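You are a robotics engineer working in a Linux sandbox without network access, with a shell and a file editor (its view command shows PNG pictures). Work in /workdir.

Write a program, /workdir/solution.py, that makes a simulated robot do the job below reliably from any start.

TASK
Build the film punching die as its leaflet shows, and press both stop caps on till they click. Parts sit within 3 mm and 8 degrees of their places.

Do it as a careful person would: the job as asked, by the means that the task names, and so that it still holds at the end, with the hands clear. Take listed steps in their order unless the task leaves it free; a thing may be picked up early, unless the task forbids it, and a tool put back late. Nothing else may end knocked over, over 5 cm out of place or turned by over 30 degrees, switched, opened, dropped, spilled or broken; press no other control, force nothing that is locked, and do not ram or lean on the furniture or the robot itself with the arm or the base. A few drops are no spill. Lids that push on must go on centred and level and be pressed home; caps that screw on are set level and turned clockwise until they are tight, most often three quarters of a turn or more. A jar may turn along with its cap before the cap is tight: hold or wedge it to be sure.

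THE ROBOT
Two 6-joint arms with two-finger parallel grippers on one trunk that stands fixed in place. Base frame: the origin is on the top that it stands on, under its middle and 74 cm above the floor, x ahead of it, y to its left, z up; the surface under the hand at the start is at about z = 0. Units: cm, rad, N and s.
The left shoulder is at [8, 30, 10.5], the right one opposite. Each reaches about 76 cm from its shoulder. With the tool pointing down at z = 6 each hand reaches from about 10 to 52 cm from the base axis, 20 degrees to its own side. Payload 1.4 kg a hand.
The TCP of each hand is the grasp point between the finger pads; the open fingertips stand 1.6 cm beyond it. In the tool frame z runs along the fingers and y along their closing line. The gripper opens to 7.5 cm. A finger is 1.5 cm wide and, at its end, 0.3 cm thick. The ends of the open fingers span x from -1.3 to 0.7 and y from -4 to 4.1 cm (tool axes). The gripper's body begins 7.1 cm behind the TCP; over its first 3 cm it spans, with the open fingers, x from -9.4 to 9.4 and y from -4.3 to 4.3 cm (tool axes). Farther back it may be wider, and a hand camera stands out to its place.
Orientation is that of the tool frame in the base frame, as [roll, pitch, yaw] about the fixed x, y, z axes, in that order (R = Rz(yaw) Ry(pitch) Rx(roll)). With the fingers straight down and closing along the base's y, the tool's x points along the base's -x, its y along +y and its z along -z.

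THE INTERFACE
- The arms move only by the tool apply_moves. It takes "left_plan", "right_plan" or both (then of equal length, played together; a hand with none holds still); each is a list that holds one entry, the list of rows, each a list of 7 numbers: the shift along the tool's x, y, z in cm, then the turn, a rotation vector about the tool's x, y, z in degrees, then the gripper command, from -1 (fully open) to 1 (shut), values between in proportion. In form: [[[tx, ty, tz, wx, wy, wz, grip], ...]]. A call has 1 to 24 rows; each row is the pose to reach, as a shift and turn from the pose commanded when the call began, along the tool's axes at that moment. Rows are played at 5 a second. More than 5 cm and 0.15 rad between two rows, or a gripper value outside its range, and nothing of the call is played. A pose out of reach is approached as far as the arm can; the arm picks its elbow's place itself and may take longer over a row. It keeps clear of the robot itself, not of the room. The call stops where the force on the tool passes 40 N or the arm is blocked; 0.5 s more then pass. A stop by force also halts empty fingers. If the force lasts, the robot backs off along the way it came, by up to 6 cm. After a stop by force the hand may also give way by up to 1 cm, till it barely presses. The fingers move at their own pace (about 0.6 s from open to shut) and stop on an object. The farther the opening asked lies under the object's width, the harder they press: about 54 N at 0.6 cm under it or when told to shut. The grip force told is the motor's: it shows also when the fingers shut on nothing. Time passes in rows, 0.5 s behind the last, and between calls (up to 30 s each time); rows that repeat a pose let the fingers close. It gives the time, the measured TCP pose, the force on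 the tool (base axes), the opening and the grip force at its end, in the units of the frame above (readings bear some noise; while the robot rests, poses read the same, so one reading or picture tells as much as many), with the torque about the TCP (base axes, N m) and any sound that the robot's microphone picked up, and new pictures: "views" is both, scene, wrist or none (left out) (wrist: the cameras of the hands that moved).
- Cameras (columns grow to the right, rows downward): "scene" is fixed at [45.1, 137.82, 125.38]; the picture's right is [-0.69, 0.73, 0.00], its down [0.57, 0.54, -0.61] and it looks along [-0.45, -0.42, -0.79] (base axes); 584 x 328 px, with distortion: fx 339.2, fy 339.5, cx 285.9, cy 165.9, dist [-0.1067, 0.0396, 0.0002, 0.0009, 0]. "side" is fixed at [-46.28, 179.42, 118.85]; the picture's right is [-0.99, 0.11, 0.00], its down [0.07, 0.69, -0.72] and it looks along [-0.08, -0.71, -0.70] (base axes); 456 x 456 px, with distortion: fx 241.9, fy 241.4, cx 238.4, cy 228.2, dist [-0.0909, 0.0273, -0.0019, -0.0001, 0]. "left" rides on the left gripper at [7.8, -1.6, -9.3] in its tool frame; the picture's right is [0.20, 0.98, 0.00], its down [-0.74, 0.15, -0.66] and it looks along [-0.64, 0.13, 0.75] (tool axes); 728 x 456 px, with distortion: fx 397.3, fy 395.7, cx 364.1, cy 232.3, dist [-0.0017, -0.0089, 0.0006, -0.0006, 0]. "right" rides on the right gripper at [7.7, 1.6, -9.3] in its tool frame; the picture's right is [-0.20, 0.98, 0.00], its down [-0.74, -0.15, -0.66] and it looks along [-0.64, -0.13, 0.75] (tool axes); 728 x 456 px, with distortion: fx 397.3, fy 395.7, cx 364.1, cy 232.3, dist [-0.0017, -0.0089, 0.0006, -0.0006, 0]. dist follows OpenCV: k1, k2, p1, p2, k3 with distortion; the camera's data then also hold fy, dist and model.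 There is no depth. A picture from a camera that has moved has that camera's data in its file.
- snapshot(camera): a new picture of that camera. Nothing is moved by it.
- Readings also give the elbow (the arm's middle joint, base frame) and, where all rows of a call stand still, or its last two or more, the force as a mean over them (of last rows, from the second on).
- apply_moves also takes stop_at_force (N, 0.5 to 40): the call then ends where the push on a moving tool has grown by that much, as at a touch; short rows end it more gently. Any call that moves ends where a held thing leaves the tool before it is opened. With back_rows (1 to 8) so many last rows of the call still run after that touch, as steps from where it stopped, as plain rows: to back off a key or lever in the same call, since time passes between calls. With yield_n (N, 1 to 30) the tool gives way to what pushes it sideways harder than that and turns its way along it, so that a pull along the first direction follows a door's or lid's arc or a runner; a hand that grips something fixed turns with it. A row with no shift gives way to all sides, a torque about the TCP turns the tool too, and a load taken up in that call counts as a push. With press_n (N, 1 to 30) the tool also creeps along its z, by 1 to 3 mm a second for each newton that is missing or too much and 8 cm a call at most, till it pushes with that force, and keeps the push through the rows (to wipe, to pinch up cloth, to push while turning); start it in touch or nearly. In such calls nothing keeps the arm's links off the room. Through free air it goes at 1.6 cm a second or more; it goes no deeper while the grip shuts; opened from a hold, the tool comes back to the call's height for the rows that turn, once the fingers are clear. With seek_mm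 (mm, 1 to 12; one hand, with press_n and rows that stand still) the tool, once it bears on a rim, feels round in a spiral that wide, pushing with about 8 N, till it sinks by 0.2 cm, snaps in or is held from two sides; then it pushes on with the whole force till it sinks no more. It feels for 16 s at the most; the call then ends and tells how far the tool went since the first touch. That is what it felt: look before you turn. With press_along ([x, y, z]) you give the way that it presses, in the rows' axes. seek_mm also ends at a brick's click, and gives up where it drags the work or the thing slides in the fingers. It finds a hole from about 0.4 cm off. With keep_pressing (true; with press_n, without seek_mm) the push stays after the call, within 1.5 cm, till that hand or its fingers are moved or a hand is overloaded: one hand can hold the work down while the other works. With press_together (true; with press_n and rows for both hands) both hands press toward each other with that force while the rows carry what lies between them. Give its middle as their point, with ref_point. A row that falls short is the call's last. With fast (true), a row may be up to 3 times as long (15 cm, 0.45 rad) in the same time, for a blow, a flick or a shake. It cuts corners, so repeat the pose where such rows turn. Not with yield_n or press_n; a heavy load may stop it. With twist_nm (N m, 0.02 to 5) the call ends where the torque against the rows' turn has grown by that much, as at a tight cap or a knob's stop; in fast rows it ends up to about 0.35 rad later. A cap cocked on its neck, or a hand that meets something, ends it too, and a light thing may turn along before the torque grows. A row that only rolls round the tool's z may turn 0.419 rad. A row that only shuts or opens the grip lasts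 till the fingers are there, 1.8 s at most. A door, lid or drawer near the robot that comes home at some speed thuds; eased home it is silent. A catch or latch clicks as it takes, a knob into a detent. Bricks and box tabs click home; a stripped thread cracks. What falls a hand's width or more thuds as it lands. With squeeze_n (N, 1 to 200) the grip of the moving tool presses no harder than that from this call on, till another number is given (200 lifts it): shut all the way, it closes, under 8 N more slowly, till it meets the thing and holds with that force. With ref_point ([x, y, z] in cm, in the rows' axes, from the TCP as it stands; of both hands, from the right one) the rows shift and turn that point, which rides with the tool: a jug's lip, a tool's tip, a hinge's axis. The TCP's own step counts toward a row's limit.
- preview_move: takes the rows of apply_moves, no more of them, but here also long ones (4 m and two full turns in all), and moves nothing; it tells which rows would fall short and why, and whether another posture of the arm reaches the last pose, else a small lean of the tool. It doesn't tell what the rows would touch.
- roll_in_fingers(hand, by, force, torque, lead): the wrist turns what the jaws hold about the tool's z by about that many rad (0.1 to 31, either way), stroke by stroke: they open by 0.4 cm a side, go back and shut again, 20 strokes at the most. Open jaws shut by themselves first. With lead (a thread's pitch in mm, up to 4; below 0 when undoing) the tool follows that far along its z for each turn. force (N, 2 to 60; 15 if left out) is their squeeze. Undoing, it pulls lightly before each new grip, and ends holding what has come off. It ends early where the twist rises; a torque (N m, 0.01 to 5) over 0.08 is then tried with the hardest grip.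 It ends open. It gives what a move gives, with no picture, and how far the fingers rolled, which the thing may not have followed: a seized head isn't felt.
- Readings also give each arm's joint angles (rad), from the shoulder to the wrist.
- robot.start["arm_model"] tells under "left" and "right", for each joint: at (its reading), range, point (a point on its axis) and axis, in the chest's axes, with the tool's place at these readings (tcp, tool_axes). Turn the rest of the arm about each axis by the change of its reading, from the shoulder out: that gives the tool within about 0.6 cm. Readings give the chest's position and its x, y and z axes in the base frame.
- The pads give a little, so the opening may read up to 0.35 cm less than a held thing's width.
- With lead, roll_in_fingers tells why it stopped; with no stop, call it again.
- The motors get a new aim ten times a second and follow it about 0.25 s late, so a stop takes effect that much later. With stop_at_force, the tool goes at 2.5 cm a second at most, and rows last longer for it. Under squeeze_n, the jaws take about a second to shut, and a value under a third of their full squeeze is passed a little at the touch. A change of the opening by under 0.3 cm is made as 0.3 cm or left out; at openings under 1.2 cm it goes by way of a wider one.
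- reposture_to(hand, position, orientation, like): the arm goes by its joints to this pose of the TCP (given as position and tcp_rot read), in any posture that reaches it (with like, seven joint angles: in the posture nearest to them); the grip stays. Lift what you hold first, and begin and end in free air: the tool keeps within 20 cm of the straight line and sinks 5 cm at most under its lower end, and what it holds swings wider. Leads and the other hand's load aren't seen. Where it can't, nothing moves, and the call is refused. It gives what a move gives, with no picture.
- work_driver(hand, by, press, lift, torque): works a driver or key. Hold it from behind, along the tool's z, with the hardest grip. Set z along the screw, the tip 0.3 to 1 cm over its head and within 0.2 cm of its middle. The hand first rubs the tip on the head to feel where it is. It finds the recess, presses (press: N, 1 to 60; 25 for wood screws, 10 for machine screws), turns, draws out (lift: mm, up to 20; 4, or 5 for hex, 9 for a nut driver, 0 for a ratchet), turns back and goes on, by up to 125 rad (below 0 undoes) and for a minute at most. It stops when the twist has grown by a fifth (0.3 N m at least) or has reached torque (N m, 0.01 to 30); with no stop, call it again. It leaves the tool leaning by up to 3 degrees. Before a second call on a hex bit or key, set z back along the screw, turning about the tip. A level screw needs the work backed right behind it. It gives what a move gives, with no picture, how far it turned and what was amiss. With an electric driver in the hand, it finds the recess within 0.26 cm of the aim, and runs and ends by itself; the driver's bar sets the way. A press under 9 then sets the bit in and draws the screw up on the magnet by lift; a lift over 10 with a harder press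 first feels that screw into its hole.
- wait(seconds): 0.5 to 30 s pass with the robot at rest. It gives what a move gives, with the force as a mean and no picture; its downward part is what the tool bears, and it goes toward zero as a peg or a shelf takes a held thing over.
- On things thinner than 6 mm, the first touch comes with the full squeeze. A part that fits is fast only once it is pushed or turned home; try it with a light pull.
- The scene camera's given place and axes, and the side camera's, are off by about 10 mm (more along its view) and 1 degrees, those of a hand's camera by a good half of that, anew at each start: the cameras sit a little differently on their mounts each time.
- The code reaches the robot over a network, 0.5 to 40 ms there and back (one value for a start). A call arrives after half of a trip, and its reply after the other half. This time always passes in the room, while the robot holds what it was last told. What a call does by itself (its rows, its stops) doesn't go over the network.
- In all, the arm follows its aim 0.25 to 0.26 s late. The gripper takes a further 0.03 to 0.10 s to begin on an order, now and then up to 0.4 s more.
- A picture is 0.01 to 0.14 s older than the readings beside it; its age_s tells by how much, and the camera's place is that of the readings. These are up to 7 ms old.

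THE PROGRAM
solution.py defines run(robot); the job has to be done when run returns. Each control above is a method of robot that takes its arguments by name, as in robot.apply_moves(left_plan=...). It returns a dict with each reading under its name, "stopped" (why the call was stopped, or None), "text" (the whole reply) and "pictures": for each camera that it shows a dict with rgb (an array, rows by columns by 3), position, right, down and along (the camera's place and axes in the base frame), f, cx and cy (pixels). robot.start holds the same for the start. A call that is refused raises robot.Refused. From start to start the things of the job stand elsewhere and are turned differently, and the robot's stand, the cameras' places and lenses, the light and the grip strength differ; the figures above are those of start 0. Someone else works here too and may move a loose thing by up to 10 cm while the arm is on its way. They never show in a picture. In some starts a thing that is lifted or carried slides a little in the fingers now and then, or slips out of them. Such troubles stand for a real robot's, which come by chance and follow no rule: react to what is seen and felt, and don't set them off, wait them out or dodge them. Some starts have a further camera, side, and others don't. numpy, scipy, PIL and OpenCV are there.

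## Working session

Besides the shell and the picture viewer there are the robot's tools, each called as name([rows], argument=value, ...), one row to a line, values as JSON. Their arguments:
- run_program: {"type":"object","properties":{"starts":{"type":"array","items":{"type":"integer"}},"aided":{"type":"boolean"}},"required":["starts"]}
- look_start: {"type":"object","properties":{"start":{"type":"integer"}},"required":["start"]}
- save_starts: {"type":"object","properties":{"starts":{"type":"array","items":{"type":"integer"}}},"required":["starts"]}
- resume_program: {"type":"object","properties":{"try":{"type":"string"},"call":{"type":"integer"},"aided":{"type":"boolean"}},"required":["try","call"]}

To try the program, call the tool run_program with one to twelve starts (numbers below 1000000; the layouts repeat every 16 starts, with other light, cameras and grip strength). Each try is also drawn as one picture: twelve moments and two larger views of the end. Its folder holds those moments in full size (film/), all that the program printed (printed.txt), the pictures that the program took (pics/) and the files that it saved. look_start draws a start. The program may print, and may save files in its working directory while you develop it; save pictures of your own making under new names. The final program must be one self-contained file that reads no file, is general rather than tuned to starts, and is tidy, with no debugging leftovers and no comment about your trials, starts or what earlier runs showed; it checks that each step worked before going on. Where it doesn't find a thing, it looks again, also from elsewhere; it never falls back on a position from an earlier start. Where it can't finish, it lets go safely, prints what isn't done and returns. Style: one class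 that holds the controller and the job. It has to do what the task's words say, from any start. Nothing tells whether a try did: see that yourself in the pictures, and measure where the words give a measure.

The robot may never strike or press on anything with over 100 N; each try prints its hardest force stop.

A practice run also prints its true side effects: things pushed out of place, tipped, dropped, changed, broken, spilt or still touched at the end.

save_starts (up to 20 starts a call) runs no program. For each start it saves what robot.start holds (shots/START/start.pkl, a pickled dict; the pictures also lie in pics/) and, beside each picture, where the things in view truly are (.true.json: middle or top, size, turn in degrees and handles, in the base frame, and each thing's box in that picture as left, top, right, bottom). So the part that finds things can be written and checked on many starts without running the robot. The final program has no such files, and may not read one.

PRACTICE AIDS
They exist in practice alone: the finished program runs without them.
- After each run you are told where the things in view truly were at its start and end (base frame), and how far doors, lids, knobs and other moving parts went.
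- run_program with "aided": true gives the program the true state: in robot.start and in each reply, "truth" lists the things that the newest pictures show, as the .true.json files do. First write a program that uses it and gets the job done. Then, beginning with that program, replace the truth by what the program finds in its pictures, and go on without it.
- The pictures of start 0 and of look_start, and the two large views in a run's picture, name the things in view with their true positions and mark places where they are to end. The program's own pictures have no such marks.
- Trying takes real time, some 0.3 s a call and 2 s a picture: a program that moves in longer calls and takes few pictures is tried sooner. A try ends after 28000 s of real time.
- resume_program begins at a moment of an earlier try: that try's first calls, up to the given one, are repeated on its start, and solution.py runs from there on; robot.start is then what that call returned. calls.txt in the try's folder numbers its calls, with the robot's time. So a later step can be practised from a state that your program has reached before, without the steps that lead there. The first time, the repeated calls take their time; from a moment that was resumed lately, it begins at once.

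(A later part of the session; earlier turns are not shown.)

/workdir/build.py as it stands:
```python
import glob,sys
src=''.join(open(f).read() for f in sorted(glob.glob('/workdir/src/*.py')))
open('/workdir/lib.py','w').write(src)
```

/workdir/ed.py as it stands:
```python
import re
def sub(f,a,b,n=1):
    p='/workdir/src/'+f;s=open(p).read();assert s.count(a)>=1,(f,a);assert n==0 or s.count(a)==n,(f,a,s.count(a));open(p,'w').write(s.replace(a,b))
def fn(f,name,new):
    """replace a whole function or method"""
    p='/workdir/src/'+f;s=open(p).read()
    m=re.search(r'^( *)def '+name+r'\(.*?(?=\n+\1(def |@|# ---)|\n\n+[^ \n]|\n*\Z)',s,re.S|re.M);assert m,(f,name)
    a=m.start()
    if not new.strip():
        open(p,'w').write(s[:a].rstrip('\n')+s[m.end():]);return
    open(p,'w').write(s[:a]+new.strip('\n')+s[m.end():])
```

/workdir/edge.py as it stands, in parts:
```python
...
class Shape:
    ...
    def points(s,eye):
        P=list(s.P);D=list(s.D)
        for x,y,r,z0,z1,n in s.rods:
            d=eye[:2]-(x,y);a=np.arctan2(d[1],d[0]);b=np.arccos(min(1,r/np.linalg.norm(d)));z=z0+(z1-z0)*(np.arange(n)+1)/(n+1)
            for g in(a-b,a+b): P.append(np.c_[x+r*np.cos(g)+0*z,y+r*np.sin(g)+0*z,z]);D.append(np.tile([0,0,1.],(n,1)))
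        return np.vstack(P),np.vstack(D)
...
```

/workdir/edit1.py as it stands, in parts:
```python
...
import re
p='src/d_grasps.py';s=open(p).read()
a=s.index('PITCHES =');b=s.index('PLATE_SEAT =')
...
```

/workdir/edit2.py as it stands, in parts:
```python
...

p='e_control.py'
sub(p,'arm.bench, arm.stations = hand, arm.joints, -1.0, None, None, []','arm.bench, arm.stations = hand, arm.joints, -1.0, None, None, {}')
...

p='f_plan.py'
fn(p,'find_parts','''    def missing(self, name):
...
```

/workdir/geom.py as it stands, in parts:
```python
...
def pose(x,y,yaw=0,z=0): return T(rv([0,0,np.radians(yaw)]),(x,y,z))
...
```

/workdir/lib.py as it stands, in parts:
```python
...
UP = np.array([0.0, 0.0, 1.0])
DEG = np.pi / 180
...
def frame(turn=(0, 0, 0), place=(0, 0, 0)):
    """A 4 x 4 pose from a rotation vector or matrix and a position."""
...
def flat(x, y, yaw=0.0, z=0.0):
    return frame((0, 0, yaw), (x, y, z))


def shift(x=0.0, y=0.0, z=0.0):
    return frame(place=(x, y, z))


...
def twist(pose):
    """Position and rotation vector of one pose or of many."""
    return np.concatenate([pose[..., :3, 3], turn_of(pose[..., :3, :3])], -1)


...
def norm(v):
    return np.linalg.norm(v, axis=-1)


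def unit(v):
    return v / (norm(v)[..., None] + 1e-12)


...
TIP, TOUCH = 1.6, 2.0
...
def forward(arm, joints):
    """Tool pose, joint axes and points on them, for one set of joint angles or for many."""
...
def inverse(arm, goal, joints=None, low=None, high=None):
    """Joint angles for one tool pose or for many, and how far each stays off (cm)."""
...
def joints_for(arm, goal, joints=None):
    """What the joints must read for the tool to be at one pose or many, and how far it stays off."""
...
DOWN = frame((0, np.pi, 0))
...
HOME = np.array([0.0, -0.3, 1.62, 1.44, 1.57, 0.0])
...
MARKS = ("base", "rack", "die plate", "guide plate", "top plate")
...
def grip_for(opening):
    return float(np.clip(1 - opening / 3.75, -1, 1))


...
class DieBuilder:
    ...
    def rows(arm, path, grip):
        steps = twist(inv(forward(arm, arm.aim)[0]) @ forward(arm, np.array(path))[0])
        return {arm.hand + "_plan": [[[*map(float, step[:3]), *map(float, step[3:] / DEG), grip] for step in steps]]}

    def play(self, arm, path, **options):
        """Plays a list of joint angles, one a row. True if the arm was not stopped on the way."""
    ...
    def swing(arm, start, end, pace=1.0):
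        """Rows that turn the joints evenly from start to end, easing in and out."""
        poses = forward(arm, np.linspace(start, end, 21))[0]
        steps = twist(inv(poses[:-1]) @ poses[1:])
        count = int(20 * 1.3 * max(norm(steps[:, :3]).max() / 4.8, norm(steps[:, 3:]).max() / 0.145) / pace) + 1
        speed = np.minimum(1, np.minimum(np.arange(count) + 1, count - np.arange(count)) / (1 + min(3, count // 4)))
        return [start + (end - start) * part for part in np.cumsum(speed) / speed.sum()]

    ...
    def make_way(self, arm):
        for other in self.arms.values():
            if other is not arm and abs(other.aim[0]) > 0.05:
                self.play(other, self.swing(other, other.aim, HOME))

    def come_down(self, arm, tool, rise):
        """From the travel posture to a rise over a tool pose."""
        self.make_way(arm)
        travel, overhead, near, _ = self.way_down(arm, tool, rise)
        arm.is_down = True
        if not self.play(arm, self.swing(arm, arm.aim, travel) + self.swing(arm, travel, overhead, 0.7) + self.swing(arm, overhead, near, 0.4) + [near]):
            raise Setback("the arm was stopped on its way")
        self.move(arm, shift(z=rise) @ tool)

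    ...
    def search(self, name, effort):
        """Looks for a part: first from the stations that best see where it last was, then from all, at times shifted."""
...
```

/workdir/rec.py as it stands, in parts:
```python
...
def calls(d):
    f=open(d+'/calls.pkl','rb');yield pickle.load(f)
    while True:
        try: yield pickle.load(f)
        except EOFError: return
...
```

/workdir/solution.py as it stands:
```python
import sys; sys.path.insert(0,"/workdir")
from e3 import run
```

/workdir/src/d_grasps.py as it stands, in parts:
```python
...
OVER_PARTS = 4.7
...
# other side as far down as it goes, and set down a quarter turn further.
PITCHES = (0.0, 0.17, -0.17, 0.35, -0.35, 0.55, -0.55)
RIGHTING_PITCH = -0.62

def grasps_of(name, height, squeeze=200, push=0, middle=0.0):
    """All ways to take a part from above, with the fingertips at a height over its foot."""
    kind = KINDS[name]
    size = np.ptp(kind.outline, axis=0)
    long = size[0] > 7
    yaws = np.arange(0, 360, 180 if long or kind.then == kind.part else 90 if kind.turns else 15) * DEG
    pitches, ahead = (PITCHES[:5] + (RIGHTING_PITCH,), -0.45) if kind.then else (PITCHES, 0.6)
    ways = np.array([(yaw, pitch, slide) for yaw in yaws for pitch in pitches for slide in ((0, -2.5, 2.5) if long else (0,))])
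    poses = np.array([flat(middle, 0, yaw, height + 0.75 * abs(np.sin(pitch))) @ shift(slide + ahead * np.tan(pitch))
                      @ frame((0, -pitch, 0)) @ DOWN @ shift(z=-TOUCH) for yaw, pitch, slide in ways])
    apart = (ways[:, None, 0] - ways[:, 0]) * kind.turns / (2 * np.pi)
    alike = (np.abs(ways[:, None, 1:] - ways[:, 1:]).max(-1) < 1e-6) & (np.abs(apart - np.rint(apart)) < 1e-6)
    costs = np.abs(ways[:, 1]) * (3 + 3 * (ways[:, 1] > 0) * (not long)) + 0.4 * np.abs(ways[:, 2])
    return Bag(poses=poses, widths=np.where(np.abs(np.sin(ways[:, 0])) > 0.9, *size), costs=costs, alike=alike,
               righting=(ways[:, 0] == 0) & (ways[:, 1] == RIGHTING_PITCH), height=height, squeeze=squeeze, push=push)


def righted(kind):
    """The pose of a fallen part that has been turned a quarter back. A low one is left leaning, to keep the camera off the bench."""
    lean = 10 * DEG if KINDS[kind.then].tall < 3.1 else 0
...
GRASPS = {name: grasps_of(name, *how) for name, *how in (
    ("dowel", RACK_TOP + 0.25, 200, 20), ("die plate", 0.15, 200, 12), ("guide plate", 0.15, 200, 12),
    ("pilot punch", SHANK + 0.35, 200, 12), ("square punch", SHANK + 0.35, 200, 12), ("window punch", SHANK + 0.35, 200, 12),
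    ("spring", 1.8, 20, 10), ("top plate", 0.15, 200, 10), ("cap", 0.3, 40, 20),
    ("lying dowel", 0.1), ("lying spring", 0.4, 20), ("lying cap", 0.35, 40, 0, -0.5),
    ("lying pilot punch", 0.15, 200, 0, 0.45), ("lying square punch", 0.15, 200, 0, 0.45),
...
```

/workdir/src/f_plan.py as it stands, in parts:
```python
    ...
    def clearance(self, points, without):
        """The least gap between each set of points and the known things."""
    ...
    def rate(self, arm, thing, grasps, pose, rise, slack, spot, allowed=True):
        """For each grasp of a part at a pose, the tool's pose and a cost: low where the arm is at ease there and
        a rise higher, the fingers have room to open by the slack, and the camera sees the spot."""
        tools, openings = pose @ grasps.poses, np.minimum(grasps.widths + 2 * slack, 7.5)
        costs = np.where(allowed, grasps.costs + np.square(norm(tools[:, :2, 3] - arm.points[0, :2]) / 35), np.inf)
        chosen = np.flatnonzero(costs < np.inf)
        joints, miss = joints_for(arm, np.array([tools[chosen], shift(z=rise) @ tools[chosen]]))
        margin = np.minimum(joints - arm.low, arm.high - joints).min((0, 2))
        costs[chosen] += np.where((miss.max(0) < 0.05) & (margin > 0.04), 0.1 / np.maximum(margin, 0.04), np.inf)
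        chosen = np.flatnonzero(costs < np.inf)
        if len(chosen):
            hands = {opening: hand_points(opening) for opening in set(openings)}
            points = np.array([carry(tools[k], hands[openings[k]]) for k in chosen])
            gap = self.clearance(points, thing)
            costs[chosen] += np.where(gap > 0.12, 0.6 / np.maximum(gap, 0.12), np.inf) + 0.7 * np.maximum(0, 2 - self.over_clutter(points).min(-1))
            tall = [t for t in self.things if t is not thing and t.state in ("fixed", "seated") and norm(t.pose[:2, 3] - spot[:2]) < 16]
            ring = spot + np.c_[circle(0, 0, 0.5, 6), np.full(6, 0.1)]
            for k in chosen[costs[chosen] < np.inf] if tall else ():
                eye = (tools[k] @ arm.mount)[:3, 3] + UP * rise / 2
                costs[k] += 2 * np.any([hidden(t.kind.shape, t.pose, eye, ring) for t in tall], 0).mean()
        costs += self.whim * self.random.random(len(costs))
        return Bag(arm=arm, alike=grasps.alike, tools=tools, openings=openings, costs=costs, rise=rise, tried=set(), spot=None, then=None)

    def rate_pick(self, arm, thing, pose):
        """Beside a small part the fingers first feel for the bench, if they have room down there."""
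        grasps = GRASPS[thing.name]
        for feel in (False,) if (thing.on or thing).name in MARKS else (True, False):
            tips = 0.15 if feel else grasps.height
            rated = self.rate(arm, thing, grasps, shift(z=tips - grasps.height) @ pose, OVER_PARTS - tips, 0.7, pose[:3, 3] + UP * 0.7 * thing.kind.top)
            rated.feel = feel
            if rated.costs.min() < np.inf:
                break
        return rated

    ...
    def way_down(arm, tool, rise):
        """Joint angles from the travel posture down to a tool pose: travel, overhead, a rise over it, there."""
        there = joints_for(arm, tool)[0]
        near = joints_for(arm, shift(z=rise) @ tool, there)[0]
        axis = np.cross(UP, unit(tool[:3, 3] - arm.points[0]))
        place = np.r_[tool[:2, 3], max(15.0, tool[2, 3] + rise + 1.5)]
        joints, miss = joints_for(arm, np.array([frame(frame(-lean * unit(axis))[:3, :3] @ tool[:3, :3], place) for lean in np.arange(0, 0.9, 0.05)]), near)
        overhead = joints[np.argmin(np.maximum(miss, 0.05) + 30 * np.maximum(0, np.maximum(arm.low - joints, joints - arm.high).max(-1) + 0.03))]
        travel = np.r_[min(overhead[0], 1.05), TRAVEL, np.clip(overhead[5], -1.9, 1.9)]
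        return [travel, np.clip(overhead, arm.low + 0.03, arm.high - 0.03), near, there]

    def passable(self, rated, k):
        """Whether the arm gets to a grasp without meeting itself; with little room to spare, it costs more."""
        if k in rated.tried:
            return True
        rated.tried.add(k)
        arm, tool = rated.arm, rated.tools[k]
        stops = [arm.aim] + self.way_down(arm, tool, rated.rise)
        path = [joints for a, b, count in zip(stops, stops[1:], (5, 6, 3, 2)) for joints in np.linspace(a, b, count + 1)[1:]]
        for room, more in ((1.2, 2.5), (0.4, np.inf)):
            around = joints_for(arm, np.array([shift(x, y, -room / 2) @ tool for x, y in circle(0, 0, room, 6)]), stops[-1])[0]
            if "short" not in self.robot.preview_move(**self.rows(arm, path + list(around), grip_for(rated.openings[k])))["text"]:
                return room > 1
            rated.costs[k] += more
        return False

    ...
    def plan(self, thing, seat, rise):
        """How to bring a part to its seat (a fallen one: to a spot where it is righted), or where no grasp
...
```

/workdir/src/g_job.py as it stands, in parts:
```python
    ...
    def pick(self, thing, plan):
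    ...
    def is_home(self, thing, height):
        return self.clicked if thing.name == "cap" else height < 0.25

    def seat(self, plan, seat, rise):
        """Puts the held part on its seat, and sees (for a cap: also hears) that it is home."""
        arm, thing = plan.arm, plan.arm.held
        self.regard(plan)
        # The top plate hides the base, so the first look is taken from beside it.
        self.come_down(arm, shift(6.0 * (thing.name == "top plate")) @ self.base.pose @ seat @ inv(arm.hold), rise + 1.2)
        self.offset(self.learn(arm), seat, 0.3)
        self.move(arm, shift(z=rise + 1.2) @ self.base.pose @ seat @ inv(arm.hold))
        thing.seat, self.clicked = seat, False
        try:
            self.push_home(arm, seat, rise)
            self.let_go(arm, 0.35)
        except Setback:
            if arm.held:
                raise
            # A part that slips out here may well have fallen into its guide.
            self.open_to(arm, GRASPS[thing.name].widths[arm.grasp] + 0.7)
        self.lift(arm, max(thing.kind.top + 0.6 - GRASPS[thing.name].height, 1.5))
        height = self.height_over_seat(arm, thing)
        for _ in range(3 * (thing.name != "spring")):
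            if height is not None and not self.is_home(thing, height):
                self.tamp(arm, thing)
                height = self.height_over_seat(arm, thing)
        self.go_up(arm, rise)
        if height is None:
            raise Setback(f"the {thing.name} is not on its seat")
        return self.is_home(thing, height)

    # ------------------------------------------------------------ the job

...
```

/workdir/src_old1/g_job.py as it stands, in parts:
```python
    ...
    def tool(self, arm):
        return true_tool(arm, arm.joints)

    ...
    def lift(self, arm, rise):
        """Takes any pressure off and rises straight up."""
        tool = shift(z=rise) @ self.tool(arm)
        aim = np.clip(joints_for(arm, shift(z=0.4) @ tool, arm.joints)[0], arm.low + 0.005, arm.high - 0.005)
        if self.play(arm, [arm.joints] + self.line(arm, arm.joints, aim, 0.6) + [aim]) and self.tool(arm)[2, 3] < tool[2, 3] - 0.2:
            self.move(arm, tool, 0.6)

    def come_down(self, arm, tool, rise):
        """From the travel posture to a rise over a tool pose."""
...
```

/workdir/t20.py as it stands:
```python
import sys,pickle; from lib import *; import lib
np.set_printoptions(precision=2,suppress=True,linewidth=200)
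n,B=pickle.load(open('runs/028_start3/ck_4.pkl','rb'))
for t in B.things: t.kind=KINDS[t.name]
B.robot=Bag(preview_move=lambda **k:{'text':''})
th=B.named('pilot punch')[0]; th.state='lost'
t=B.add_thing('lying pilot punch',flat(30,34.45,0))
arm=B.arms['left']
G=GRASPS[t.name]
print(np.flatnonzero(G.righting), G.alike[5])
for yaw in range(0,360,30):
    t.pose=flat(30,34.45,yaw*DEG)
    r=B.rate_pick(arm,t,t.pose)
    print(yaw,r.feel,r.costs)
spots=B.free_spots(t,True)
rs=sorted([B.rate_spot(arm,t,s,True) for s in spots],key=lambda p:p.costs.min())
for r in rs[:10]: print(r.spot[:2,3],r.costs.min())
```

```bash
cd /workdir; python3 - <<'E'
from rec import *
import collections,re,glob
for d in ['runs/028_start2','runs/028_start0']:
    C=collections.Counter();S=collections.defaultdict(list)
    for i,c in enumerate(calls(d)):
        if i and c[0]=='preview_move':
            t=c[2]['text'] if isinstance(c[2],dict) else c[2]
            if "robot's body" in t:
                m=re.search(r'short: row ([\d, ]+)',t);C[m.group(1)]+=1
                S[m.group(1)].append(float(re.search(r'short by ([\d.]+)',t).group(1)))
    for k,n in C.most_common(12): print(d,k,n,min(S[k]),max(S[k]))
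print(t)
E
W=170 ./lg 028_start2 "offset|press|>>" | grep -E "STEP|PLAN|IDENT|SETBACK|CHANGES|SEARCH" | head -40;  W=170 ./lg 028_start0 "offset|press|>>" | grep -E "STEP|PLAN|IDENT|SETBACK|CHANGES|SEARCH" | head -50
```

```text
runs/028_start2 13, 14, 15, 16, 17, 18, 19, 20, 21, 22  140 0.4 2.6
runs/028_start2 14, 15, 16, 17, 18, 19, 20, 21, 22  56 0.5 3.4
runs/028_start2 15, 16, 17, 18, 19, 20, 21, 22  16 1.4 2.3
runs/028_start2 16, 17, 18, 19, 20, 21, 22  9 0.6 2.4
runs/028_start2 21, 22  2 0.5 0.7
runs/028_start2 17, 18, 19, 20, 21, 22  2 0.6 1.5
runs/028_start2 19, 20, 21  2 0.5 1.3
runs/028_start2 15, 20, 21  2 1.4 1.4
runs/028_start2 15  2 1.4 1.4
runs/028_start2 21  2 1.0 1.2
runs/028_start2 14, 15, 16, 20, 21  2 1.4 1.4
runs/028_start2 17, 21, 22  1 0.4 0.4
runs/028_start0 13, 14, 15, 16, 17, 18, 19, 20, 21, 22  416 0.3 3.0
runs/028_start0 14, 15, 16, 17, 18, 19, 20, 21, 22  272 0.3 3.1
runs/028_start0 12, 13, 14, 15, 16, 17, 18, 19, 20, 21, 22  190 0.3 2.7
runs/028_start0 11, 12, 13, 14, 15, 16, 17, 18, 19, 20, 21, 22  16 0.3 1.9
runs/028_start0 15, 16, 17, 18, 19, 20, 21, 22  9 0.4 2.0
runs/028_start0 20, 21  9 0.5 0.9
runs/028_start0 14, 15, 16, 20, 21, 22  7 0.3 1.0
runs/028_start0 21  7 0.3 1.3
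runs/028_start0 19, 20  6 0.3 1.2
runs/028_start0 20, 21, 22  6 0.3 0.8
runs/028_start0 14, 15, 16, 17, 19, 20, 21, 22  5 1.1 2.1
runs/028_start0 14, 15, 16, 18, 19, 20, 21, 22  5 0.8 1.8
left hand would fall short: row 14, 15, 16, 17, 18, 19, 20, 21, 22 (row 14: the arm would meet the robot's body; short by 3.0 cm and 0.052 rad; no clear posture reaches the last pose from here)
[37] STEP 0 dowel t=69 real 72
[68] PLAN dowel [23.11 12.97] left cost 4.7 pitch -0.17 grasp 16 163 
[86] PLAN dowel [23.12  7.93] left cost 2.5 pitch 0.00 grasp 140 133 
[124] STEP 1 dowel t=160 real 145
[124] SEARCH dowel 0
[136] CHANGES [array([24.61, 32.28,  2.2 ])]
[142] IDENTIFIED [24.61 32.28  2.2 ] lying dowel [24.16 32.16] 142 TRUE [25.5, 31.9, 2.6] yaw -130.0 tilt 90
[144] PLAN lying dowel [24.16 32.16] left cost 6.7 pitch -0.62 grasp 5 5 STAGE [26.4  54.98] dowel
[179] IDENTIFIED [26.17 55.02  0.  ] dowel [25.88 55.24] -0 TRUE [27.7, 54.7, 2.0] yaw 50.0 tilt 0
[181] PLAN dowel [25.88 55.24] left cost 2.5 pitch 0.00 grasp 63 49 
[221] STEP 2 die plate t=328 real 266
[263] PLAN die plate [34.86 56.36] left cost 3.1 pitch 0.00 grasp 0 0 STAGE [16.   58.97] die plate
[293] PLAN die plate [15.9  58.91] left cost 2.7 pitch 0.00 grasp 21 21 
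[327] STEP 3 guide plate t=430 real 362
[411] PLAN guide plate [14.49 46.95] left cost 1.5 pitch 0.00 grasp 0 0 STAGE [16.   51.04] guide plate
[414] SETBACK the guide plate is not where it was seen
[416] SEARCH guide plate 0
[571] PLAN guide plate [19.67 45.92] left cost 2.3 pitch 0.00 grasp 0 0 STAGE [16. 51.] guide plate
[607] PLAN guide plate [15.92 51.07] left cost 3.9 pitch 0.17 grasp 24 24 
[643] STEP 4 pilot punch t=570 real 510
[659] PLAN pilot punch [8.77 1.47] left cost 3.4 pitch -0.17 grasp 9 16 
[699] STEP 5 square punch t=628 real 559
[729] PLAN none
[759] PLAN none
[759] SEARCH square punch 0
[769] CHANGES [array([ 31.81, -41.98,   0.  ]), array([30.1 , 36.1 ,  2.21])]
[777] IDENTIFIED [ 31.81 -41.98   0.  ] nothing TRUE [14.9, 28.3, 1.7] yaw -124.0 tilt 0
[783] IDENTIFIED [30.1  36.1   2.21] nothing TRUE [14.9, 28.3, 1.7] yaw -124.0 tilt 0
[813] PLAN none
[843] PLAN none
[843] SEARCH square punch 1
[881] CHANGES [array([28.55, 23.38,  2.2 ])]
[886] IDENTIFIED [28.55 23.38  2.2 ] nothing TRUE [14.9, 28.3, 1.7] yaw -124.0 tilt 0
[886] SEARCH square punch 2
[923] CHANGES []
[946] PLAN square punch [13.84 28.52] left cost 10.8 pitch -0.35 grasp 4 4 
[949] SETBACK the arm was stopped on its way
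[981] PLAN none
[981] SEARCH square punch 3
[1018] CHANGES []
[37] STEP 0 dowel t=69 real 69
[65] PLAN dowel [23.29 22.57] left cost 4.7 pitch -0.17 grasp 16 163 
[84] PLAN dowel [23.47 17.83] left cost 2.6 pitch 0.00 grasp 140 133 
[134] STEP 1 dowel t=171 real 150
[134] SEARCH dowel 0
[143] CHANGES [array([18.15, 42.34,  0.  ]), array([59.28, 15.04,  0.  ])]
[149] IDENTIFIED [18.15 42.34  0.  ] lying dowel [17.91 42.85] 161 TRUE [18.7, 42.5, 0.4] yaw -109.0 tilt 90
[158] PLAN lying dowel [17.91 42.85] left cost 2.2 pitch 0.00 grasp 0 0 STAGE [28.   56.73] lying dowel
[191] PLAN lying dowel [27.86 56.7 ] left cost 6.4 pitch -0.62 grasp 5 5 STAGE [20.4  60.75] dowel
[194] SETBACK the lying dowel is not where it was seen
[196] SEARCH dowel 0
[206] CHANGES [array([19.75, 61.03,  0.  ]), array([10.79, 51.38,  0.8 ])]
[212] IDENTIFIED [19.75 61.03  0.  ] lying dowel [19.45 61.44] 149 TRUE [20.8, 61.1, 0.4] yaw -121.0 tilt 90
[214] PLAN lying dowel [19.45 61.44] left cost 7.1 pitch -0.62 grasp 11 5 STAGE [20.4  60.73] dowel
[253] IDENTIFIED [20.04 60.75  0.  ] dowel [20.08 60.88] -0 TRUE [21.3, 60.5, 2.0] yaw -89.0 tilt 0
[255] PLAN dowel [20.08 60.88] left cost 2.5 pitch 0.00 grasp 161 28 
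[297] STEP 2 die plate t=432 real 326
[299] PLAN die plate [33.03 64.4 ] left cost 4.0 pitch 0.00 grasp 21 21 
[340] STEP 3 guide plate t=487 real 370
[351] PLAN guide plate [ 9.4  52.14] left cost 4.8 pitch 0.17 grasp 3 3 
[389] STEP 4 pilot punch t=537 real 417
[391] PLAN pilot punch [34.65 14.63] left cost 2.7 pitch 0.00 grasp 21 14 
[412] SEARCH pilot punch 0
[424] CHANGES [array([27.66, 28.38,  0.  ])]
[436] IDENTIFIED [27.66 28.38  0.  ] pilot punch [27.5  28.51] 0 TRUE [28.2, 28.4, 1.7] yaw -94.0 tilt 0
[438] PLAN pilot punch [27.5  28.51] left cost 7.2 pitch 0.00 grasp 0 21 
[474] STEP 5 square punch t=666 real 502
[476] PLAN square punch [17.69 18.63] left cost 2.8 pitch 0.00 grasp 14 0 
[517] STEP 6 window punch t=720 real 548
[521] PLAN window punch [39.42 52.95] left cost 4.5 pitch 0.00 grasp 21 7 
[559] STEP 7 spring t=773 real 591
[696] PLAN spring [13.01 26.79] left cost 7.5 pitch -0.35 grasp 11 67 
[722] PLAN spring [18.4   9.06] left cost 3.4 pitch 0.00 grasp 14 42 
[761] STEP 8 spring t=871 real 675
[761] SEARCH spring 0
[771] CHANGES [array([11.81, 33.92,  0.  ])]
[888] SETBACK the arm was stopped on its way
[890] SEARCH spring 1
[928] CHANGES [array([11.72, 34.08,  0.  ]), array([ 34.8 , -49.77,   0.  ])]
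[1067] SETBACK the arm was stopped on its way
[1069] SEARCH spring 2
[1106] CHANGES [array([11.79, 34.28,  0.  ]), array([ 32.69, -48.27,   0.  ]), array([28.7 , 32.48,  2.21])]
[1252] SETBACK the arm was stopped on its way
[1254] SEARCH spring 3
[1291] CHANGES [array([27.69, 30.95,  0.  ])]
[1297] IDENTIFIED [27.69 30.95  0.  ] nothing TRUE [12.6, 34.3, 1.0] yaw 105.0 tilt 90
[1513] PLAN none
[1729] PLAN none
[1729] SEARCH spring 4
[1767] CHANGES [array([11.73, 34.07,  0.  ])]
```

```bash
cd /workdir; python3 - <<'E'
from ed import *
sub('e_control.py','''        steps = twist(inv(forward(arm, arm.aim)[0]) @ forward(arm, np.array(path))[0])
''','''        steps = twist(inv(forward(arm, arm.aim)[0]) @ forward(arm, np.array(path))[0])
        for before, turn in zip(steps[:, 3:], steps[1:, 3:]):
            turn -= 2 * np.pi * unit(turn) * (norm(turn - before) > np.pi)
''')
E
python3 build.py
cat > e6.py <<'E'
import sys; sys.path.insert(0,'/workdir')
from lib import *
import pickle
def run(robot):
    B=DieBuilder(robot);A=B.arms['left'];B.play(A,B.swing(A,A.aim,HOME))
    print(A.points)
    out={}
    R=np.arange(18,3,-1.0)
    for head in (-0.2,):
      for z in (1.85,4.7):
        for op in (3.0,):
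          for p in (0.55,0.35,0,-0.17,-0.35,-0.55,-0.7,-0.85):
            line=[]
            for yaw in range(-120,121,15):
                T=np.array([flat(*(A.points[0,:2]+r*np.array([np.cos(head),np.sin(head)])),head+yaw*DEG,z+.75*abs(np.sin(p)))@shift(.6*np.tan(p))@frame((0,-p,0))@DOWN@shift(z=-TOUCH) for r in R])
                q,miss=inverse(A,T)
                bad=np.flatnonzero(miss>.05)
                n=bad[0] if len(bad) else len(R)
                if n==0: line.append('  --');continue
                path=list(np.linspace(A.aim,q[0],9)[1:-1])+list(q[:n])
                t=robot.preview_move(**B.rows(A,path,grip_for(op)))['text']
                m=re.search(r'\(row (\d+): ([^;]*); short by ([\d.]+)',t)
                if not m: line.append('k%3.0f'%R[n-1])
                else:
                    k=int(m.group(1))-8
                    line.append('%4.1f'%(R[k]+float(m.group(3))) if k>=0 and 'body' in m.group(2) else ' ?%2d'%(R[k] if k>=0 else 0))
            print('h',head,'z',z,'op',op,'p %5.2f'%p,' '.join(line))
E
echo "from e6 import run" > /tmp/x; (echo "import sys; sys.path.insert(0,'/workdir')"; cat /tmp/x) > solution.py
```

```text
(no output)
```

run_program(starts=[0])

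```text
start 0: the program ran to its end; ended at 7 s after 248 calls; force stops 0; side effects: none; picture: runs/029_start0/film.png
truly, at the start (base frame, cm): black die plate middle [34.2, 64.0, 0.5], turned 168.0 degrees; brass guide plate middle [10.4, 52.2, 0.4], turned 57.0 degrees; red top plate middle [40.8, 29.3, 0.6], turned 58.0 degrees; window punch middle [40.3, 52.3, 1.7], turned 51.0 degrees; yellow die spring middle [13.7, 26.8, 1.9], turned -72.0 degrees; yellow die spring middle [18.9, 9.0, 1.9], turned 141.0 degrees; black stop cap middle [48.5, 12.4, 0.9], turned 107.0 degrees; black stop cap middle [39.5, 10.8, 0.9], turned -126.0 degrees; scrap tray middle [31.5, -39.0, 1.1], turned -90.0 degrees; black front bezel middle [28.0, -19.0, 3.8], turned -90.0 degrees; new screen middle [28.0, -19.0, 2.6], turned -90.0 degrees; display leaflet middle [58.9, -19.0, 13.3], turned -90.0 degrees; punching die leaflet middle [61.6, 36.2, 13.3], turned -88.0 degrees; cracked screen middle [25.5, 0.5, 1.6], turned -87.0 degrees
truly, at the end (base frame, cm): black die plate middle [34.2, 64.0, 0.5], turned 168.0 degrees; brass guide plate middle [10.4, 52.2, 0.4], turned 57.0 degrees; red top plate middle [40.8, 29.3, 0.6], turned 58.0 degrees; window punch middle [40.3, 52.3, 1.7], turned 51.0 degrees; yellow die spring middle [13.7, 26.8, 1.9], turned -72.0 degrees; yellow die spring middle [18.9, 9.0, 1.9], turned 141.0 degrees; black stop cap middle [48.5, 12.4, 0.9], turned 107.0 degrees; black stop cap middle [39.5, 10.8, 0.9], turned -126.0 degrees; scrap tray middle [31.5, -39.0, 1.1], turned -90.0 degrees; black front bezel middle [28.0, -19.0, 3.8], turned -90.0 degrees; display leaflet middle [58.9, -19.0, 13.3], turned -90.0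 degrees; cracked screen middle [25.5, 0.5, 1.6], turned -87.0 degrees; punching die leaflet middle [61.6, 36.2, 13.3], turned -88.0 degrees
[[ 6.02 29.99  6.41]
 [ 8.02 29.97 10.5 ]
 [19.27 29.88 34.39]
 [44.46 29.68 35.65]
 [48.32 29.65 28.21]
 [44.33 29.66 24.72]]
h -0.2 z 1.85 op 3.0 p  0.55   --   -- k 13 13.7 14.4 13.9  ? 0  ? 0  ? 0 20.0 12.7 14.0 14.4 13.7 k 13   --   --
h -0.2 z 1.85 op 3.0 p  0.35   -- 13.4 13.3 13.7 14.0 13.1 17.8  ? 0  ? 0 16.9 11.8 13.0 13.9 13.7 13.1 13.3   --
h -0.2 z 1.85 op 3.0 p  0.00 15.4 13.7 13.0 13.0 12.2 11.7 15.2 16.0 15.7 12.6  8.6 10.2 11.9 13.0 13.1 13.7 15.2
h -0.2 z 1.85 op 3.0 p -0.17 15.4 13.5 12.8 12.4 11.0 11.8 13.6 14.0 13.5 10.9  7.4  8.7 10.8 12.3 13.0 13.7 15.4
h -0.2 z 1.85 op 3.0 p -0.35 16.6 14.1 12.5 11.5  9.9 11.1 11.4 11.4 11.0  9.4  6.7  7.1  9.4 11.4 12.6 13.5 15.1
h -0.2 z 1.85 op 3.0 p -0.55 17.4 14.5 11.9 10.0  9.6  9.6  9.4  9.2  8.7  7.5  6.0  7.1  7.9 10.1 12.1 13.3 14.5
h -0.2 z 1.85 op 3.0 p -0.70 17.4 14.5 12.2  9.9  8.8  8.5  8.2  8.1  7.5  6.4  5.8  7.1  8.1  8.9 11.2 12.9 14.1
h -0.2 z 1.85 op 3.0 p -0.85 16.5 14.4 12.2 10.1  8.7  7.8  7.4   --   --   --  6.1  7.2  8.1  8.4 10.2 12.4 13.7
h -0.2 z 4.7 op 3.0 p  0.55   --   -- k 13 13.6 14.2 13.7 18.6  ? 0  ? 0 17.9 12.1 13.4 13.9 13.5 k 13   --   --
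h -0.2 z 4.7 op 3.0 p  0.35   -- 12.5 12.4 13.4 13.5 12.5 16.2 19.2 19.3 14.9 10.7 12.2 13.2 13.4 12.5 12.3   --
h -0.2 z 4.7 op 3.0 p  0.00 14.7 13.0 12.5 12.5 11.8 10.5 13.4 14.5 14.0 10.4  8.6 10.2 11.7 12.6 12.6 12.9 14.7
h -0.2 z 4.7 op 3.0 p -0.17 15.1 13.0 12.3 11.9 10.9  9.9 11.4 11.7 11.4  8.1  7.7  9.4 10.9 12.0 12.5 13.2 15.1
h -0.2 z 4.7 op 3.0 p -0.35 15.2 13.0 12.2 11.3 10.0  9.1  9.8 10.0  9.7  7.2  7.1  8.6 10.2 11.4 12.3 13.2 15.4
h -0.2 z 4.7 op 3.0 p -0.55 15.0 12.9 11.9 10.5  9.1  8.6  8.6  8.8  8.1  6.4  6.4  7.9  9.2 10.6 11.9 13.2 15.2
h -0.2 z 4.7 op 3.0 p -0.70 17.3 14.4 11.7  9.9  8.6  8.3  7.9   --   --   --  6.1  7.6  8.9 10.1 11.7 13.0 15.0
h -0.2 z 4.7 op 3.0 p -0.85 17.4 14.5 11.8  9.6  8.4   --   --   --   --   --   --   --  8.5  9.6 11.2 12.9 14.6
```

```bash
cd /workdir; python3 - <<'E'
from rec import *
from lib import *
import re,glob
np.set_printoptions(precision=2,suppress=True,linewidth=200)
for d in sorted(glob.glob('runs/02[2-8]_start*')):
    try: cs=list(calls(d))
    except Exception as e: continue
    for i,c in enumerate(cs):
        if i and c[0]=='apply_moves' and isinstance(c[2],dict) and 'reach' in c[2]['text']:
            h='left' if 'left_plan' in c[1] else 'right'
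            print(d,i,len(c[1][h+'_plan'][0]),[l[:170] for l in c[2]['text'].split('\n') if 'reach' in l],np.array(c[2][h+'_position']),c[2]['stopped'])
E
```

```text
runs/022_start18 331 10 ["left hand out of reach, approached as far as the arm can: row 8 (row 8: the arm would meet the robot's body; short by 1.0 cm and 0.052 rad)"] [15.31 29.55  8.59] None
runs/022_start18 369 9 ["left hand out of reach, approached as far as the arm can: row 8 (row 8: the arm would meet the robot's body; short by 1.2 cm and 0.07 rad)"] [15.26 29.52  7.71] None
runs/022_start23 121 9 ['right hand out of reach, approached as far as the arm can: row 8 (row 8: joint 4 at its end (1 is at the shoulder); short by 0.7 cm and 0.0 rad)'] [ 21.46 -11.05  20.29] None
runs/022_start23 950 22 ["right hand out of reach, approached as far as the arm can: row 3 (row 3: the arm would meet the robot's body; short by 0.5 cm and 0.0 rad)"] [ 14.29 -21.64   2.64] None
runs/022_start23 951 23 ["right hand out of reach, approached as far as the arm can: row 2 (row 2: the arm would meet the robot's body; short by 0.5 cm and 0.0 rad)"] [ 14.29 -21.64   2.64] None
runs/022_start23 952 23 ["right hand out of reach, approached as far as the arm can: row 2 (row 2: the arm would meet the robot's body; short by 0.6 cm and 0.0 rad)"] [ 14.28 -21.64   2.64] None
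runs/022_start23 956 3 ["right hand out of reach, approached as far as the arm can: row 2 (row 2: the arm would meet the robot's body; short by 0.5 cm and 0.017 rad)"] [ 14.19 -21.64   3.16] None
runs/022_start23 957 3 ["right hand out of reach, approached as far as the arm can: row 1 (row 1: the arm would meet the robot's body; short by 0.3 cm and 0.0 rad)"] [ 14.19 -21.64   3.16] None
runs/022_start24 353 9 ['left hand out of reach, approached as far as the arm can: row 7 (row 7: joint 4 at its end (1 is at the shoulder); short by 0.8 cm and 0.0 rad)'] [22.28 13.11 20.11] None
runs/022_start26 717 9 ['left hand out of reach, approached as far as the arm can: row 8 (row 8: joint 4 at its end (1 is at the shoulder); short by 0.7 cm and 0.0 rad)'] [29.71 39.2  20.22] None
runs/022_start30 140 9 ['right hand out of reach, approached as far as the arm can: row 8 (row 8: joint 4 at its end (1 is at the shoulder); short by 0.8 cm and 0.0 rad)'] [ 22.8  -11.48  20.3 ] None
runs/022_start30 420 9 ['right hand out of reach, approached as far as the arm can: row 8 (row 8: joint 4 at its end (1 is at the shoulder); short by 0.5 cm and 0.0 rad)'] [ 23.8  -12.42  20.97] None
runs/023_start18 425 2 ["left hand out of reach, approached as far as the arm can: row 1 (row 1: the arm would meet the robot's body; short by 0.5 cm and 0.017 rad)"] [15.26 29.41  6.67] None
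runs/023_start18 427 4 ["left hand out of reach, approached as far as the arm can: row 1 (row 1: the arm would meet the robot's body; short by 0.4 cm and 0.017 rad)"] [15.26 29.41  6.67] None
runs/023_start27 323 5 ["right hand out of reach, approached as far as the arm can: row 2 (row 2: the arm would meet the robot's body; short by 0.3 cm and 0.0 rad)"] [6.55 2.83 6.68] None
runs/023_start27 324 4 ["right hand out of reach, approached as far as the arm can: row 1 (row 1: the arm would meet the robot's body; short by 0.4 cm and 0.0 rad)"] [6.56 2.82 6.68] None
runs/023_start31 116 8 ["left hand out of reach, approached as far as the arm can: row 7 (row 7: the arm would meet the robot's body; short by 0.3 cm and 0.0 rad)"] [ 8.14 13.93  3.9 ] None
runs/023_start31 119 4 ["left hand out of reach, approached as far as the arm can: row 1 (row 1: the arm would meet the robot's body; short by 0.4 cm and 0.0 rad)"] [ 8.22 13.74  3.37] None
runs/023_start31 120 4 ["left hand out of reach, approached as far as the arm can: row 1 (row 1: the arm would meet the robot's body; short by 0.4 cm and 0.0 rad)"] [ 8.13 13.77  3.3 ] None
runs/023_start31 121 4 ["left hand out of reach, approached as far as the arm can: row 1 (row 1: the arm would meet the robot's body; short by 0.4 cm and 0.0 rad)"] [ 8.13 13.77  3.3 ] None
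runs/028_start0 888 17 ["left hand out of reach, approached as far as the arm can: row 16 (row 16: the arm would meet the robot's body; short by 0.4 cm and 0.035 rad)"] [12.24 34.86  6.77] None
runs/028_start0 889 8 ["left hand out of reach, approached as far as the arm can: row 4 (row 4: the arm would meet the robot's body; short by 0.7 cm and 0.0 rad)"] [12.23 34.73  7.51] None
runs/028_start0 1067 13 ["left hand out of reach, approached as far as the arm can: row 10 (row 10: the arm would meet the robot's body; short by 0.6 cm and 0.052 rad)"] [12.25 35.57  7.29] None
runs/028_start0 1068 8 ["left hand out of reach, approached as far as the arm can: row 5 (row 5: the arm would meet the robot's body; short by 0.5 cm and 0.0 rad)"] [12.26 35.44  8.79] None
runs/028_start0 1252 13 ["left hand out of reach, approached as far as the arm can: row 10 (row 10: the arm would meet the robot's body; short by 0.4 cm and 0.035 rad)"] [12.24 35.49  7.14] None
runs/028_start0 1253 8 ["left hand out of reach, approached as far as the arm can: row 5 (row 5: the arm would meet the robot's body; short by 0.6 cm and 0.0 rad)"] [12.18 35.39  8.57] None
runs/028_start0 1935 10 ["left hand out of reach, approached as far as the arm can: row 8 (row 8: the arm would meet the robot's body; short by 0.3 cm and 0.017 rad)"] [12.2  35.07  7.02] None
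runs/028_start0 1936 8 ["left hand out of reach, approached as far as the arm can: row 2 (row 2: the arm would meet the robot's body; short by 0.4 cm and 0.0 rad)"] [12.19 35.    7.05] None
runs/028_start2 949 4 ["left hand out of reach, approached as far as the arm can: row 2 (row 2: the arm would meet the robot's body; short by 0.5 cm and 0.035 rad)"] [15.29 29.1   7.2 ] None
runs/028_start2 1046 4 ["left hand out of reach, approached as far as the arm can: row 2 (row 2: the arm would meet the robot's body; short by 0.7 cm and 0.035 rad)"] [15.24 29.2   7.25] None
```

```bash
cd /workdir; for r in 023_start18 023_start19 023_start21 023_start27 023_start31; do echo == $r; W=150 ./lg $r | sed -n '/STEP 10/,$p' | grep -A7 ENTERED | grep -v -E "ENTERED|STEP|PLAN|--"; done
```

```text
== 023_start18
[903]    >> heard: snap
[903]   press 20 dz 0.11 F [-0.1 -0.5  2.1]
[904]   offset [ 0.05 -0.    0.09] hold (0.05 0.05 0.07|0.0 0.0 0.0) TRUE [27.5, 38.3, 8.2] yaw -107.0 tilt 0
[907] HEIGHT cap 0.07 TRUE [27.5, 38.3, 8.2] yaw -107.0 tilt 0
[919]   press 9 dz 0.29 F [0.1 0.6 0.1]
[945]    >> heard: snap
[946]   press 20 dz 0.11 F [-2.  -0.1 -1. ]
[947]   offset [ 0.04 -0.02  0.07] hold (-0.02 0.05 0.05|0.0 -0.1 -0.0) TRUE [27.5, 22.7, 8.2] yaw 56.0 tilt 0
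[950] HEIGHT cap 0.13 TRUE [27.5, 22.7, 8.2] yaw 56.0 tilt 0
[954] END t=1037 real 998
== 023_start19
== 023_start21
[582]    >> heard: snap
[583]   press 20 dz 0.01 F [-4.9 -2.9 -1.2]
[584]   offset [-0.02  0.01  0.04] hold (-0.03 0.06 -0.10|-0.1 0.0 -0.0) TRUE [27.5, 48.3, 8.2] yaw 166.0 tilt 0
[587] HEIGHT cap 0.11 TRUE [27.5, 48.3, 8.2] yaw 166.0 tilt 0
[673]   press 9 dz 0.15 F [1.6 0.3 0.5]
[700]    >> heard: snap
[701]   press 20 dz 0.04 F [-2.8 -1.5 -0.6]
[702]   offset [-0.07  0.01  0.04] hold (-0.47 0.03 0.02|-0.0 -0.7 -0.0) TRUE [27.5, 32.7, 8.2] yaw -4.0 tilt 0
[705] HEIGHT cap 0.09 TRUE [27.5, 32.7, 8.2] yaw -4.0 tilt 0
[709] END t=836 real 822
== 023_start27
[697]    >> heard: snap
[698]   press 20 dz -0.18 F [-0.2  0.2  1. ]
[699]   offset [ 0.05  0.11 -0.14] hold (-0.20 0.07 -0.07|-0.0 -0.1 -0.0) TRUE [27.5, 18.3, 8.2] yaw 33.0 tilt 0
[702] HEIGHT cap -0.02 TRUE [27.5, 18.3, 8.2] yaw 33.0 tilt 0
[720]   press 9 dz 0.30 F [0.  0.2 0.2]
[743]    >> heard: snap
[744]   press 20 dz -0.18 F [0.2 0.7 1.4]
[745]   offset [ 0.09  0.04 -0.15] hold (0.00 -0.08 0.02|-0.0 -3.2 0.0) TRUE [27.5, 2.7, 8.2] yaw 5.0 tilt 0
[748] HEIGHT cap -0.06 TRUE [27.5, 2.7, 8.2] yaw 5.0 tilt 0
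[753] END t=848 real 797
== 023_start31
[660]    >> heard: snap
[661]   press 20 dz -0.02 F [0.8 0.3 1.1]
[662]   offset [ 0.   -0.04  0.  ] hold (-0.03 0.06 -0.11|-0.0 0.4 0.0) TRUE [27.5, 18.3, 8.2] yaw -84.0 tilt 0
[665] HEIGHT cap -0.01 TRUE [27.5, 18.3, 8.2] yaw -84.0 tilt 0
[679]   press 9 dz -0.19 F [-3.1 -2.8  0.1]
[703]    >> heard: snap
[704]   press 20 dz -0.10 F [1.9 2.  3.4]
[705]   offset [ 0.09 -0.03 -0.06] hold (-0.09 -0.07 -0.16|0.1 0.0 0.0) TRUE [27.5, 2.7, 8.2] yaw -154.0 tilt 1
[708] HEIGHT cap 0.12 TRUE [27.5, 2.7, 8.2] yaw -154.0 tilt 0
[712] END t=788 real 726grep: runs/023_start19*/log.txt: No such file or directory
```

```bash
cd /workdir; cp -r src src_old6; python3 - <<'E'
from ed import *
fn('d_grasps.py','grasps_of','''def grasps_of(name, height, squeeze=200, push=0, middle=0.0):
    """All ways to take a part from above, with the fingertips at a height over its foot. A lying one is
    taken by its ends only where it has come to rest against something."""
    kind = KINDS[name]
    size = np.ptp(kind.outline, axis=0)
    long, lying = size[0] > 7, kind.then == kind.part
    yaws = np.arange(0, 360, 180 if long or lying else 90 if kind.turns else 15) * DEG
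    pitches, ahead = (PITCHES[:5] + (RIGHTING_PITCH,), -0.45) if kind.then else (PITCHES, 0.6)
    ways = list(product(yaws, pitches, (0, -2.5, 2.5) if long else (0,)))
    yaw, pitch, slide = np.array(ways + list(product((np.pi / 2, -np.pi / 2), PITCHES[:3], (0, 0.45))) * lying).T
    endwise = np.abs(np.sin(yaw)) > 0.9
    poses = np.array([flat(x, 0, y, height + 0.75 * abs(np.sin(p))) @ shift(s + ahead * np.tan(p)) @ frame((0, -p, 0)) @ DOWN @ shift(z=-TOUCH)
                      for x, y, p, s in zip(middle * ~endwise, yaw, pitch, slide)])
    apart = (yaw[:, None] - yaw) * kind.turns / (2 * np.pi)
    alike = (pitch[:, None] == pitch) & (slide[:, None] == slide) & (np.abs(apart - np.rint(apart)) < 1e-6)
    costs = np.abs(pitch) * (3 + 3 * (pitch > 0) * (not long)) + 2.5 * (pitch < RIGHTING_PITCH) + 0.4 * np.abs(slide) + 4 * lying * endwise
    return Bag(poses=poses, widths=np.where(endwise, *size), costs=costs, alike=alike,
               righting=(yaw == 0) & (pitch == RIGHTING_PITCH), height=height, squeeze=squeeze, push=push)
''')
sub('d_grasps.py','PITCHES = (0.0, 0.17, -0.17, 0.35, -0.35, 0.55, -0.55)','PITCHES = (0.0, 0.17, -0.17, 0.35, -0.35, 0.55, -0.55, -0.7)')
sub('f_plan.py','''            gap = self.clearance(points, thing)
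''','''            gap = np.minimum(self.clearance(points, thing), 4 * points[:, hands[openings[0]][:, 2] < -3, 2].min(-1) - 1)
''')
fn('f_plan.py','rate_pick','''    def rate_pick(self, arm, thing, pose):
        """Beside a small part the fingers first feel for the bench, if they have room down there."""
        grasps, spot = GRASPS[thing.name], pose[:3, 3] + UP * 0.7 * thing.kind.top
        rated = self.rate(arm, thing, grasps, pose, OVER_PARTS - grasps.height, 0.7, spot)
        if (thing.on or thing).name not in MARKS:
            deep = self.rate(arm, thing, grasps, shift(z=0.15 - grasps.height) @ pose, OVER_PARTS - 0.15, 0.7, spot)
            rated.depths = (deep.costs < np.inf) * (grasps.height - 0.15 + 1e-6)
            rated.costs = np.where(rated.depths, deep.costs, rated.costs + 5)
        return rated
''')
E
grep -n "feel\|pick.rise\|pick.tools" src/*.py
```

```text
src/f_plan.py:107:        """Beside a small part the fingers first feel for the bench, if they have room down there."""
src/g_job.py:79:            self.come_down(plan.arm, plan.pick.tools[plan.grasp], 0)
src/g_job.py:125:        self.come_down(arm, plan.pick.tools[plan.grasp], plan.pick.rise)
src/g_job.py:129:        if plan.pick.feel:
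src/g_job.py:149:        self.lift(arm, plan.pick.rise)
```

```bash
cd /workdir; python3 - <<'E'
from ed import *
fn('f_plan.py','rate_pick','''    def rate_pick(self, arm, thing, pose):
        """Beside a small part the fingers first feel for the bench, where the hand has room down there."""
        grasps, spot = GRASPS[thing.name], pose[:3, 3] + UP * 0.7 * thing.kind.top
        rated = self.rate(arm, thing, grasps, pose, OVER_PARTS - grasps.height, 0.7, spot)
        rated.feels = feels = np.zeros(len(rated.costs), bool)
        if (thing.on or thing).name not in MARKS:
            deep = self.rate(arm, thing, grasps, shift(z=0.15 - grasps.height) @ pose, OVER_PARTS - 0.15, 0.7, spot)
            feels |= deep.costs < np.inf
            rated.costs = np.where(feels, deep.costs, rated.costs + 4)
            rated.tools[feels], rated.rises[feels] = deep.tools[feels], deep.rises[feels]
        return rated
''')
sub('f_plan.py','costs=costs, rise=rise, tried','costs=costs, rises=np.full(len(costs), rise), tried')
sub('g_job.py','self.come_down(arm, plan.pick.tools[plan.grasp], plan.pick.rise)','self.come_down(arm, plan.pick.tools[plan.grasp], plan.pick.rises[plan.grasp])')
sub('g_job.py','if plan.pick.feel:','if plan.pick.feels[plan.grasp]:')
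sub('g_job.py','self.lift(arm, plan.pick.rise)','self.lift(arm, plan.pick.rises[plan.grasp])')
sub('f_plan.py','''        axis = np.cross(UP, unit(tool[:3, 3] - arm.points[0]))
        place = np.r_[tool[:2, 3], max(15.0, tool[2, 3] + rise + 1.5)]
        joints, miss = joints_for(arm, np.array([frame(frame(-lean * unit(axis))[:3, :3] @ tool[:3, :3], place) for lean in np.arange(0, 0.9, 0.05)]), near)
''','''        outward = (tool[:3, 3] - arm.points[0]) * (1, 1, 0)
        axis = np.cross(UP, unit(outward))
        place = (tool[:3, 3] + unit(outward) * max(0, 13 - norm(outward))) * (1, 1, 0) + UP * max(15.0, tool[2, 3] + rise + 1.5)
        joints, miss = joints_for(arm, np.array([frame(frame(-lean * axis)[:3, :3] @ tool[:3, :3], place) for lean in np.arange(0, 0.9, 0.05)]), near)
''')
sub('f_plan.py','''        stops = [arm.aim] + self.way_down(arm, tool, rated.rise)
        path = [joints for a, b, count in zip(stops, stops[1:], (5, 6, 3, 2))''','''        self.make_way(arm)
        stops = [arm.aim] + self.way_down(arm, tool, rated.rises[k])
        path = [joints for a, b, count in zip(stops, stops[1:], (6, 4, 6, 2))''')
sub('g_job.py','''        return self.is_home(thing, height)

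    # ---''','''        return self.is_home(thing, height - 0.1)

    # ---''')
E
python3 build.py; grep -n "rated.rise\b\|\.rise\b" src/*.py; python3 t20.py | head -20; cat sm.py
```

```text
[5] [False False False False False  True False False False False False False False False False False False False False False False False False False]
"""summary of runs: sm.py RUN"""
import sys,glob,re
for d in sorted(glob.glob('/workdir/runs/'+sys.argv[1]+'*'),key=lambda d:int(d.split('start')[1])):
    try: L=open(d+'/log.txt').read().split('\n')
    except OSError: continue
    out=[];cur=''
    for l in L:
        n=l.split(']')[0][1:]
        if ' STEP ' in l: out.append(cur);cur=l.split()[2]+':';taps=0
        elif ' PLAN ' in l: cur+=('L' if ' left ' in l else 'R' if ' right ' in l else '?')+('s' if 'STAGE' in l else '')+('p%s'%m[1] if (m:=re.search(r'pitch (-?0\.[1-9])',l)) else '');taps=0
        elif 'press 9 ' in l: cur+='(%s)'%re.search(r'dz (\S+)',l)[1].replace('0.','.')
        elif 'press 10 ' in l: taps+=1
        elif 'ENTERED' in l: cur+='t%d'%taps
        elif ' HEIGHT ' in l: cur+='h'+re.search(r'HEIGHT \D+ (None|\S+)',l)[1].replace('0.','.') if 'None' not in l else 'hNONE'
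        elif 'SETBACK' in l: cur+=' <%s %s> '%(n,l.split('SETBACK the ')[-1])
        elif re.search('SEARCH|TAMP|PUT ASIDE|RAISE',l): cur+=' '+l.split()[1]+'@'+n+' '
        elif '>> ' in l and not re.search(r': force$|heard: snap$',l): cur+=' {%s %s} '%(n,l.split('>> ')[1][:70])
        elif ' END ' in l: cur+=' '+l
    print(d.split('/')[-1],' '.join(out+[cur]))Traceback (most recent call last):
  File "/workdir/t20.py", line 14, in <module>
    print(yaw,r.feel,r.costs)
              ^^^^^^
AttributeError: 'types.SimpleNamespace' object has no attribute 'feel'. Did you mean: 'feels'?
```

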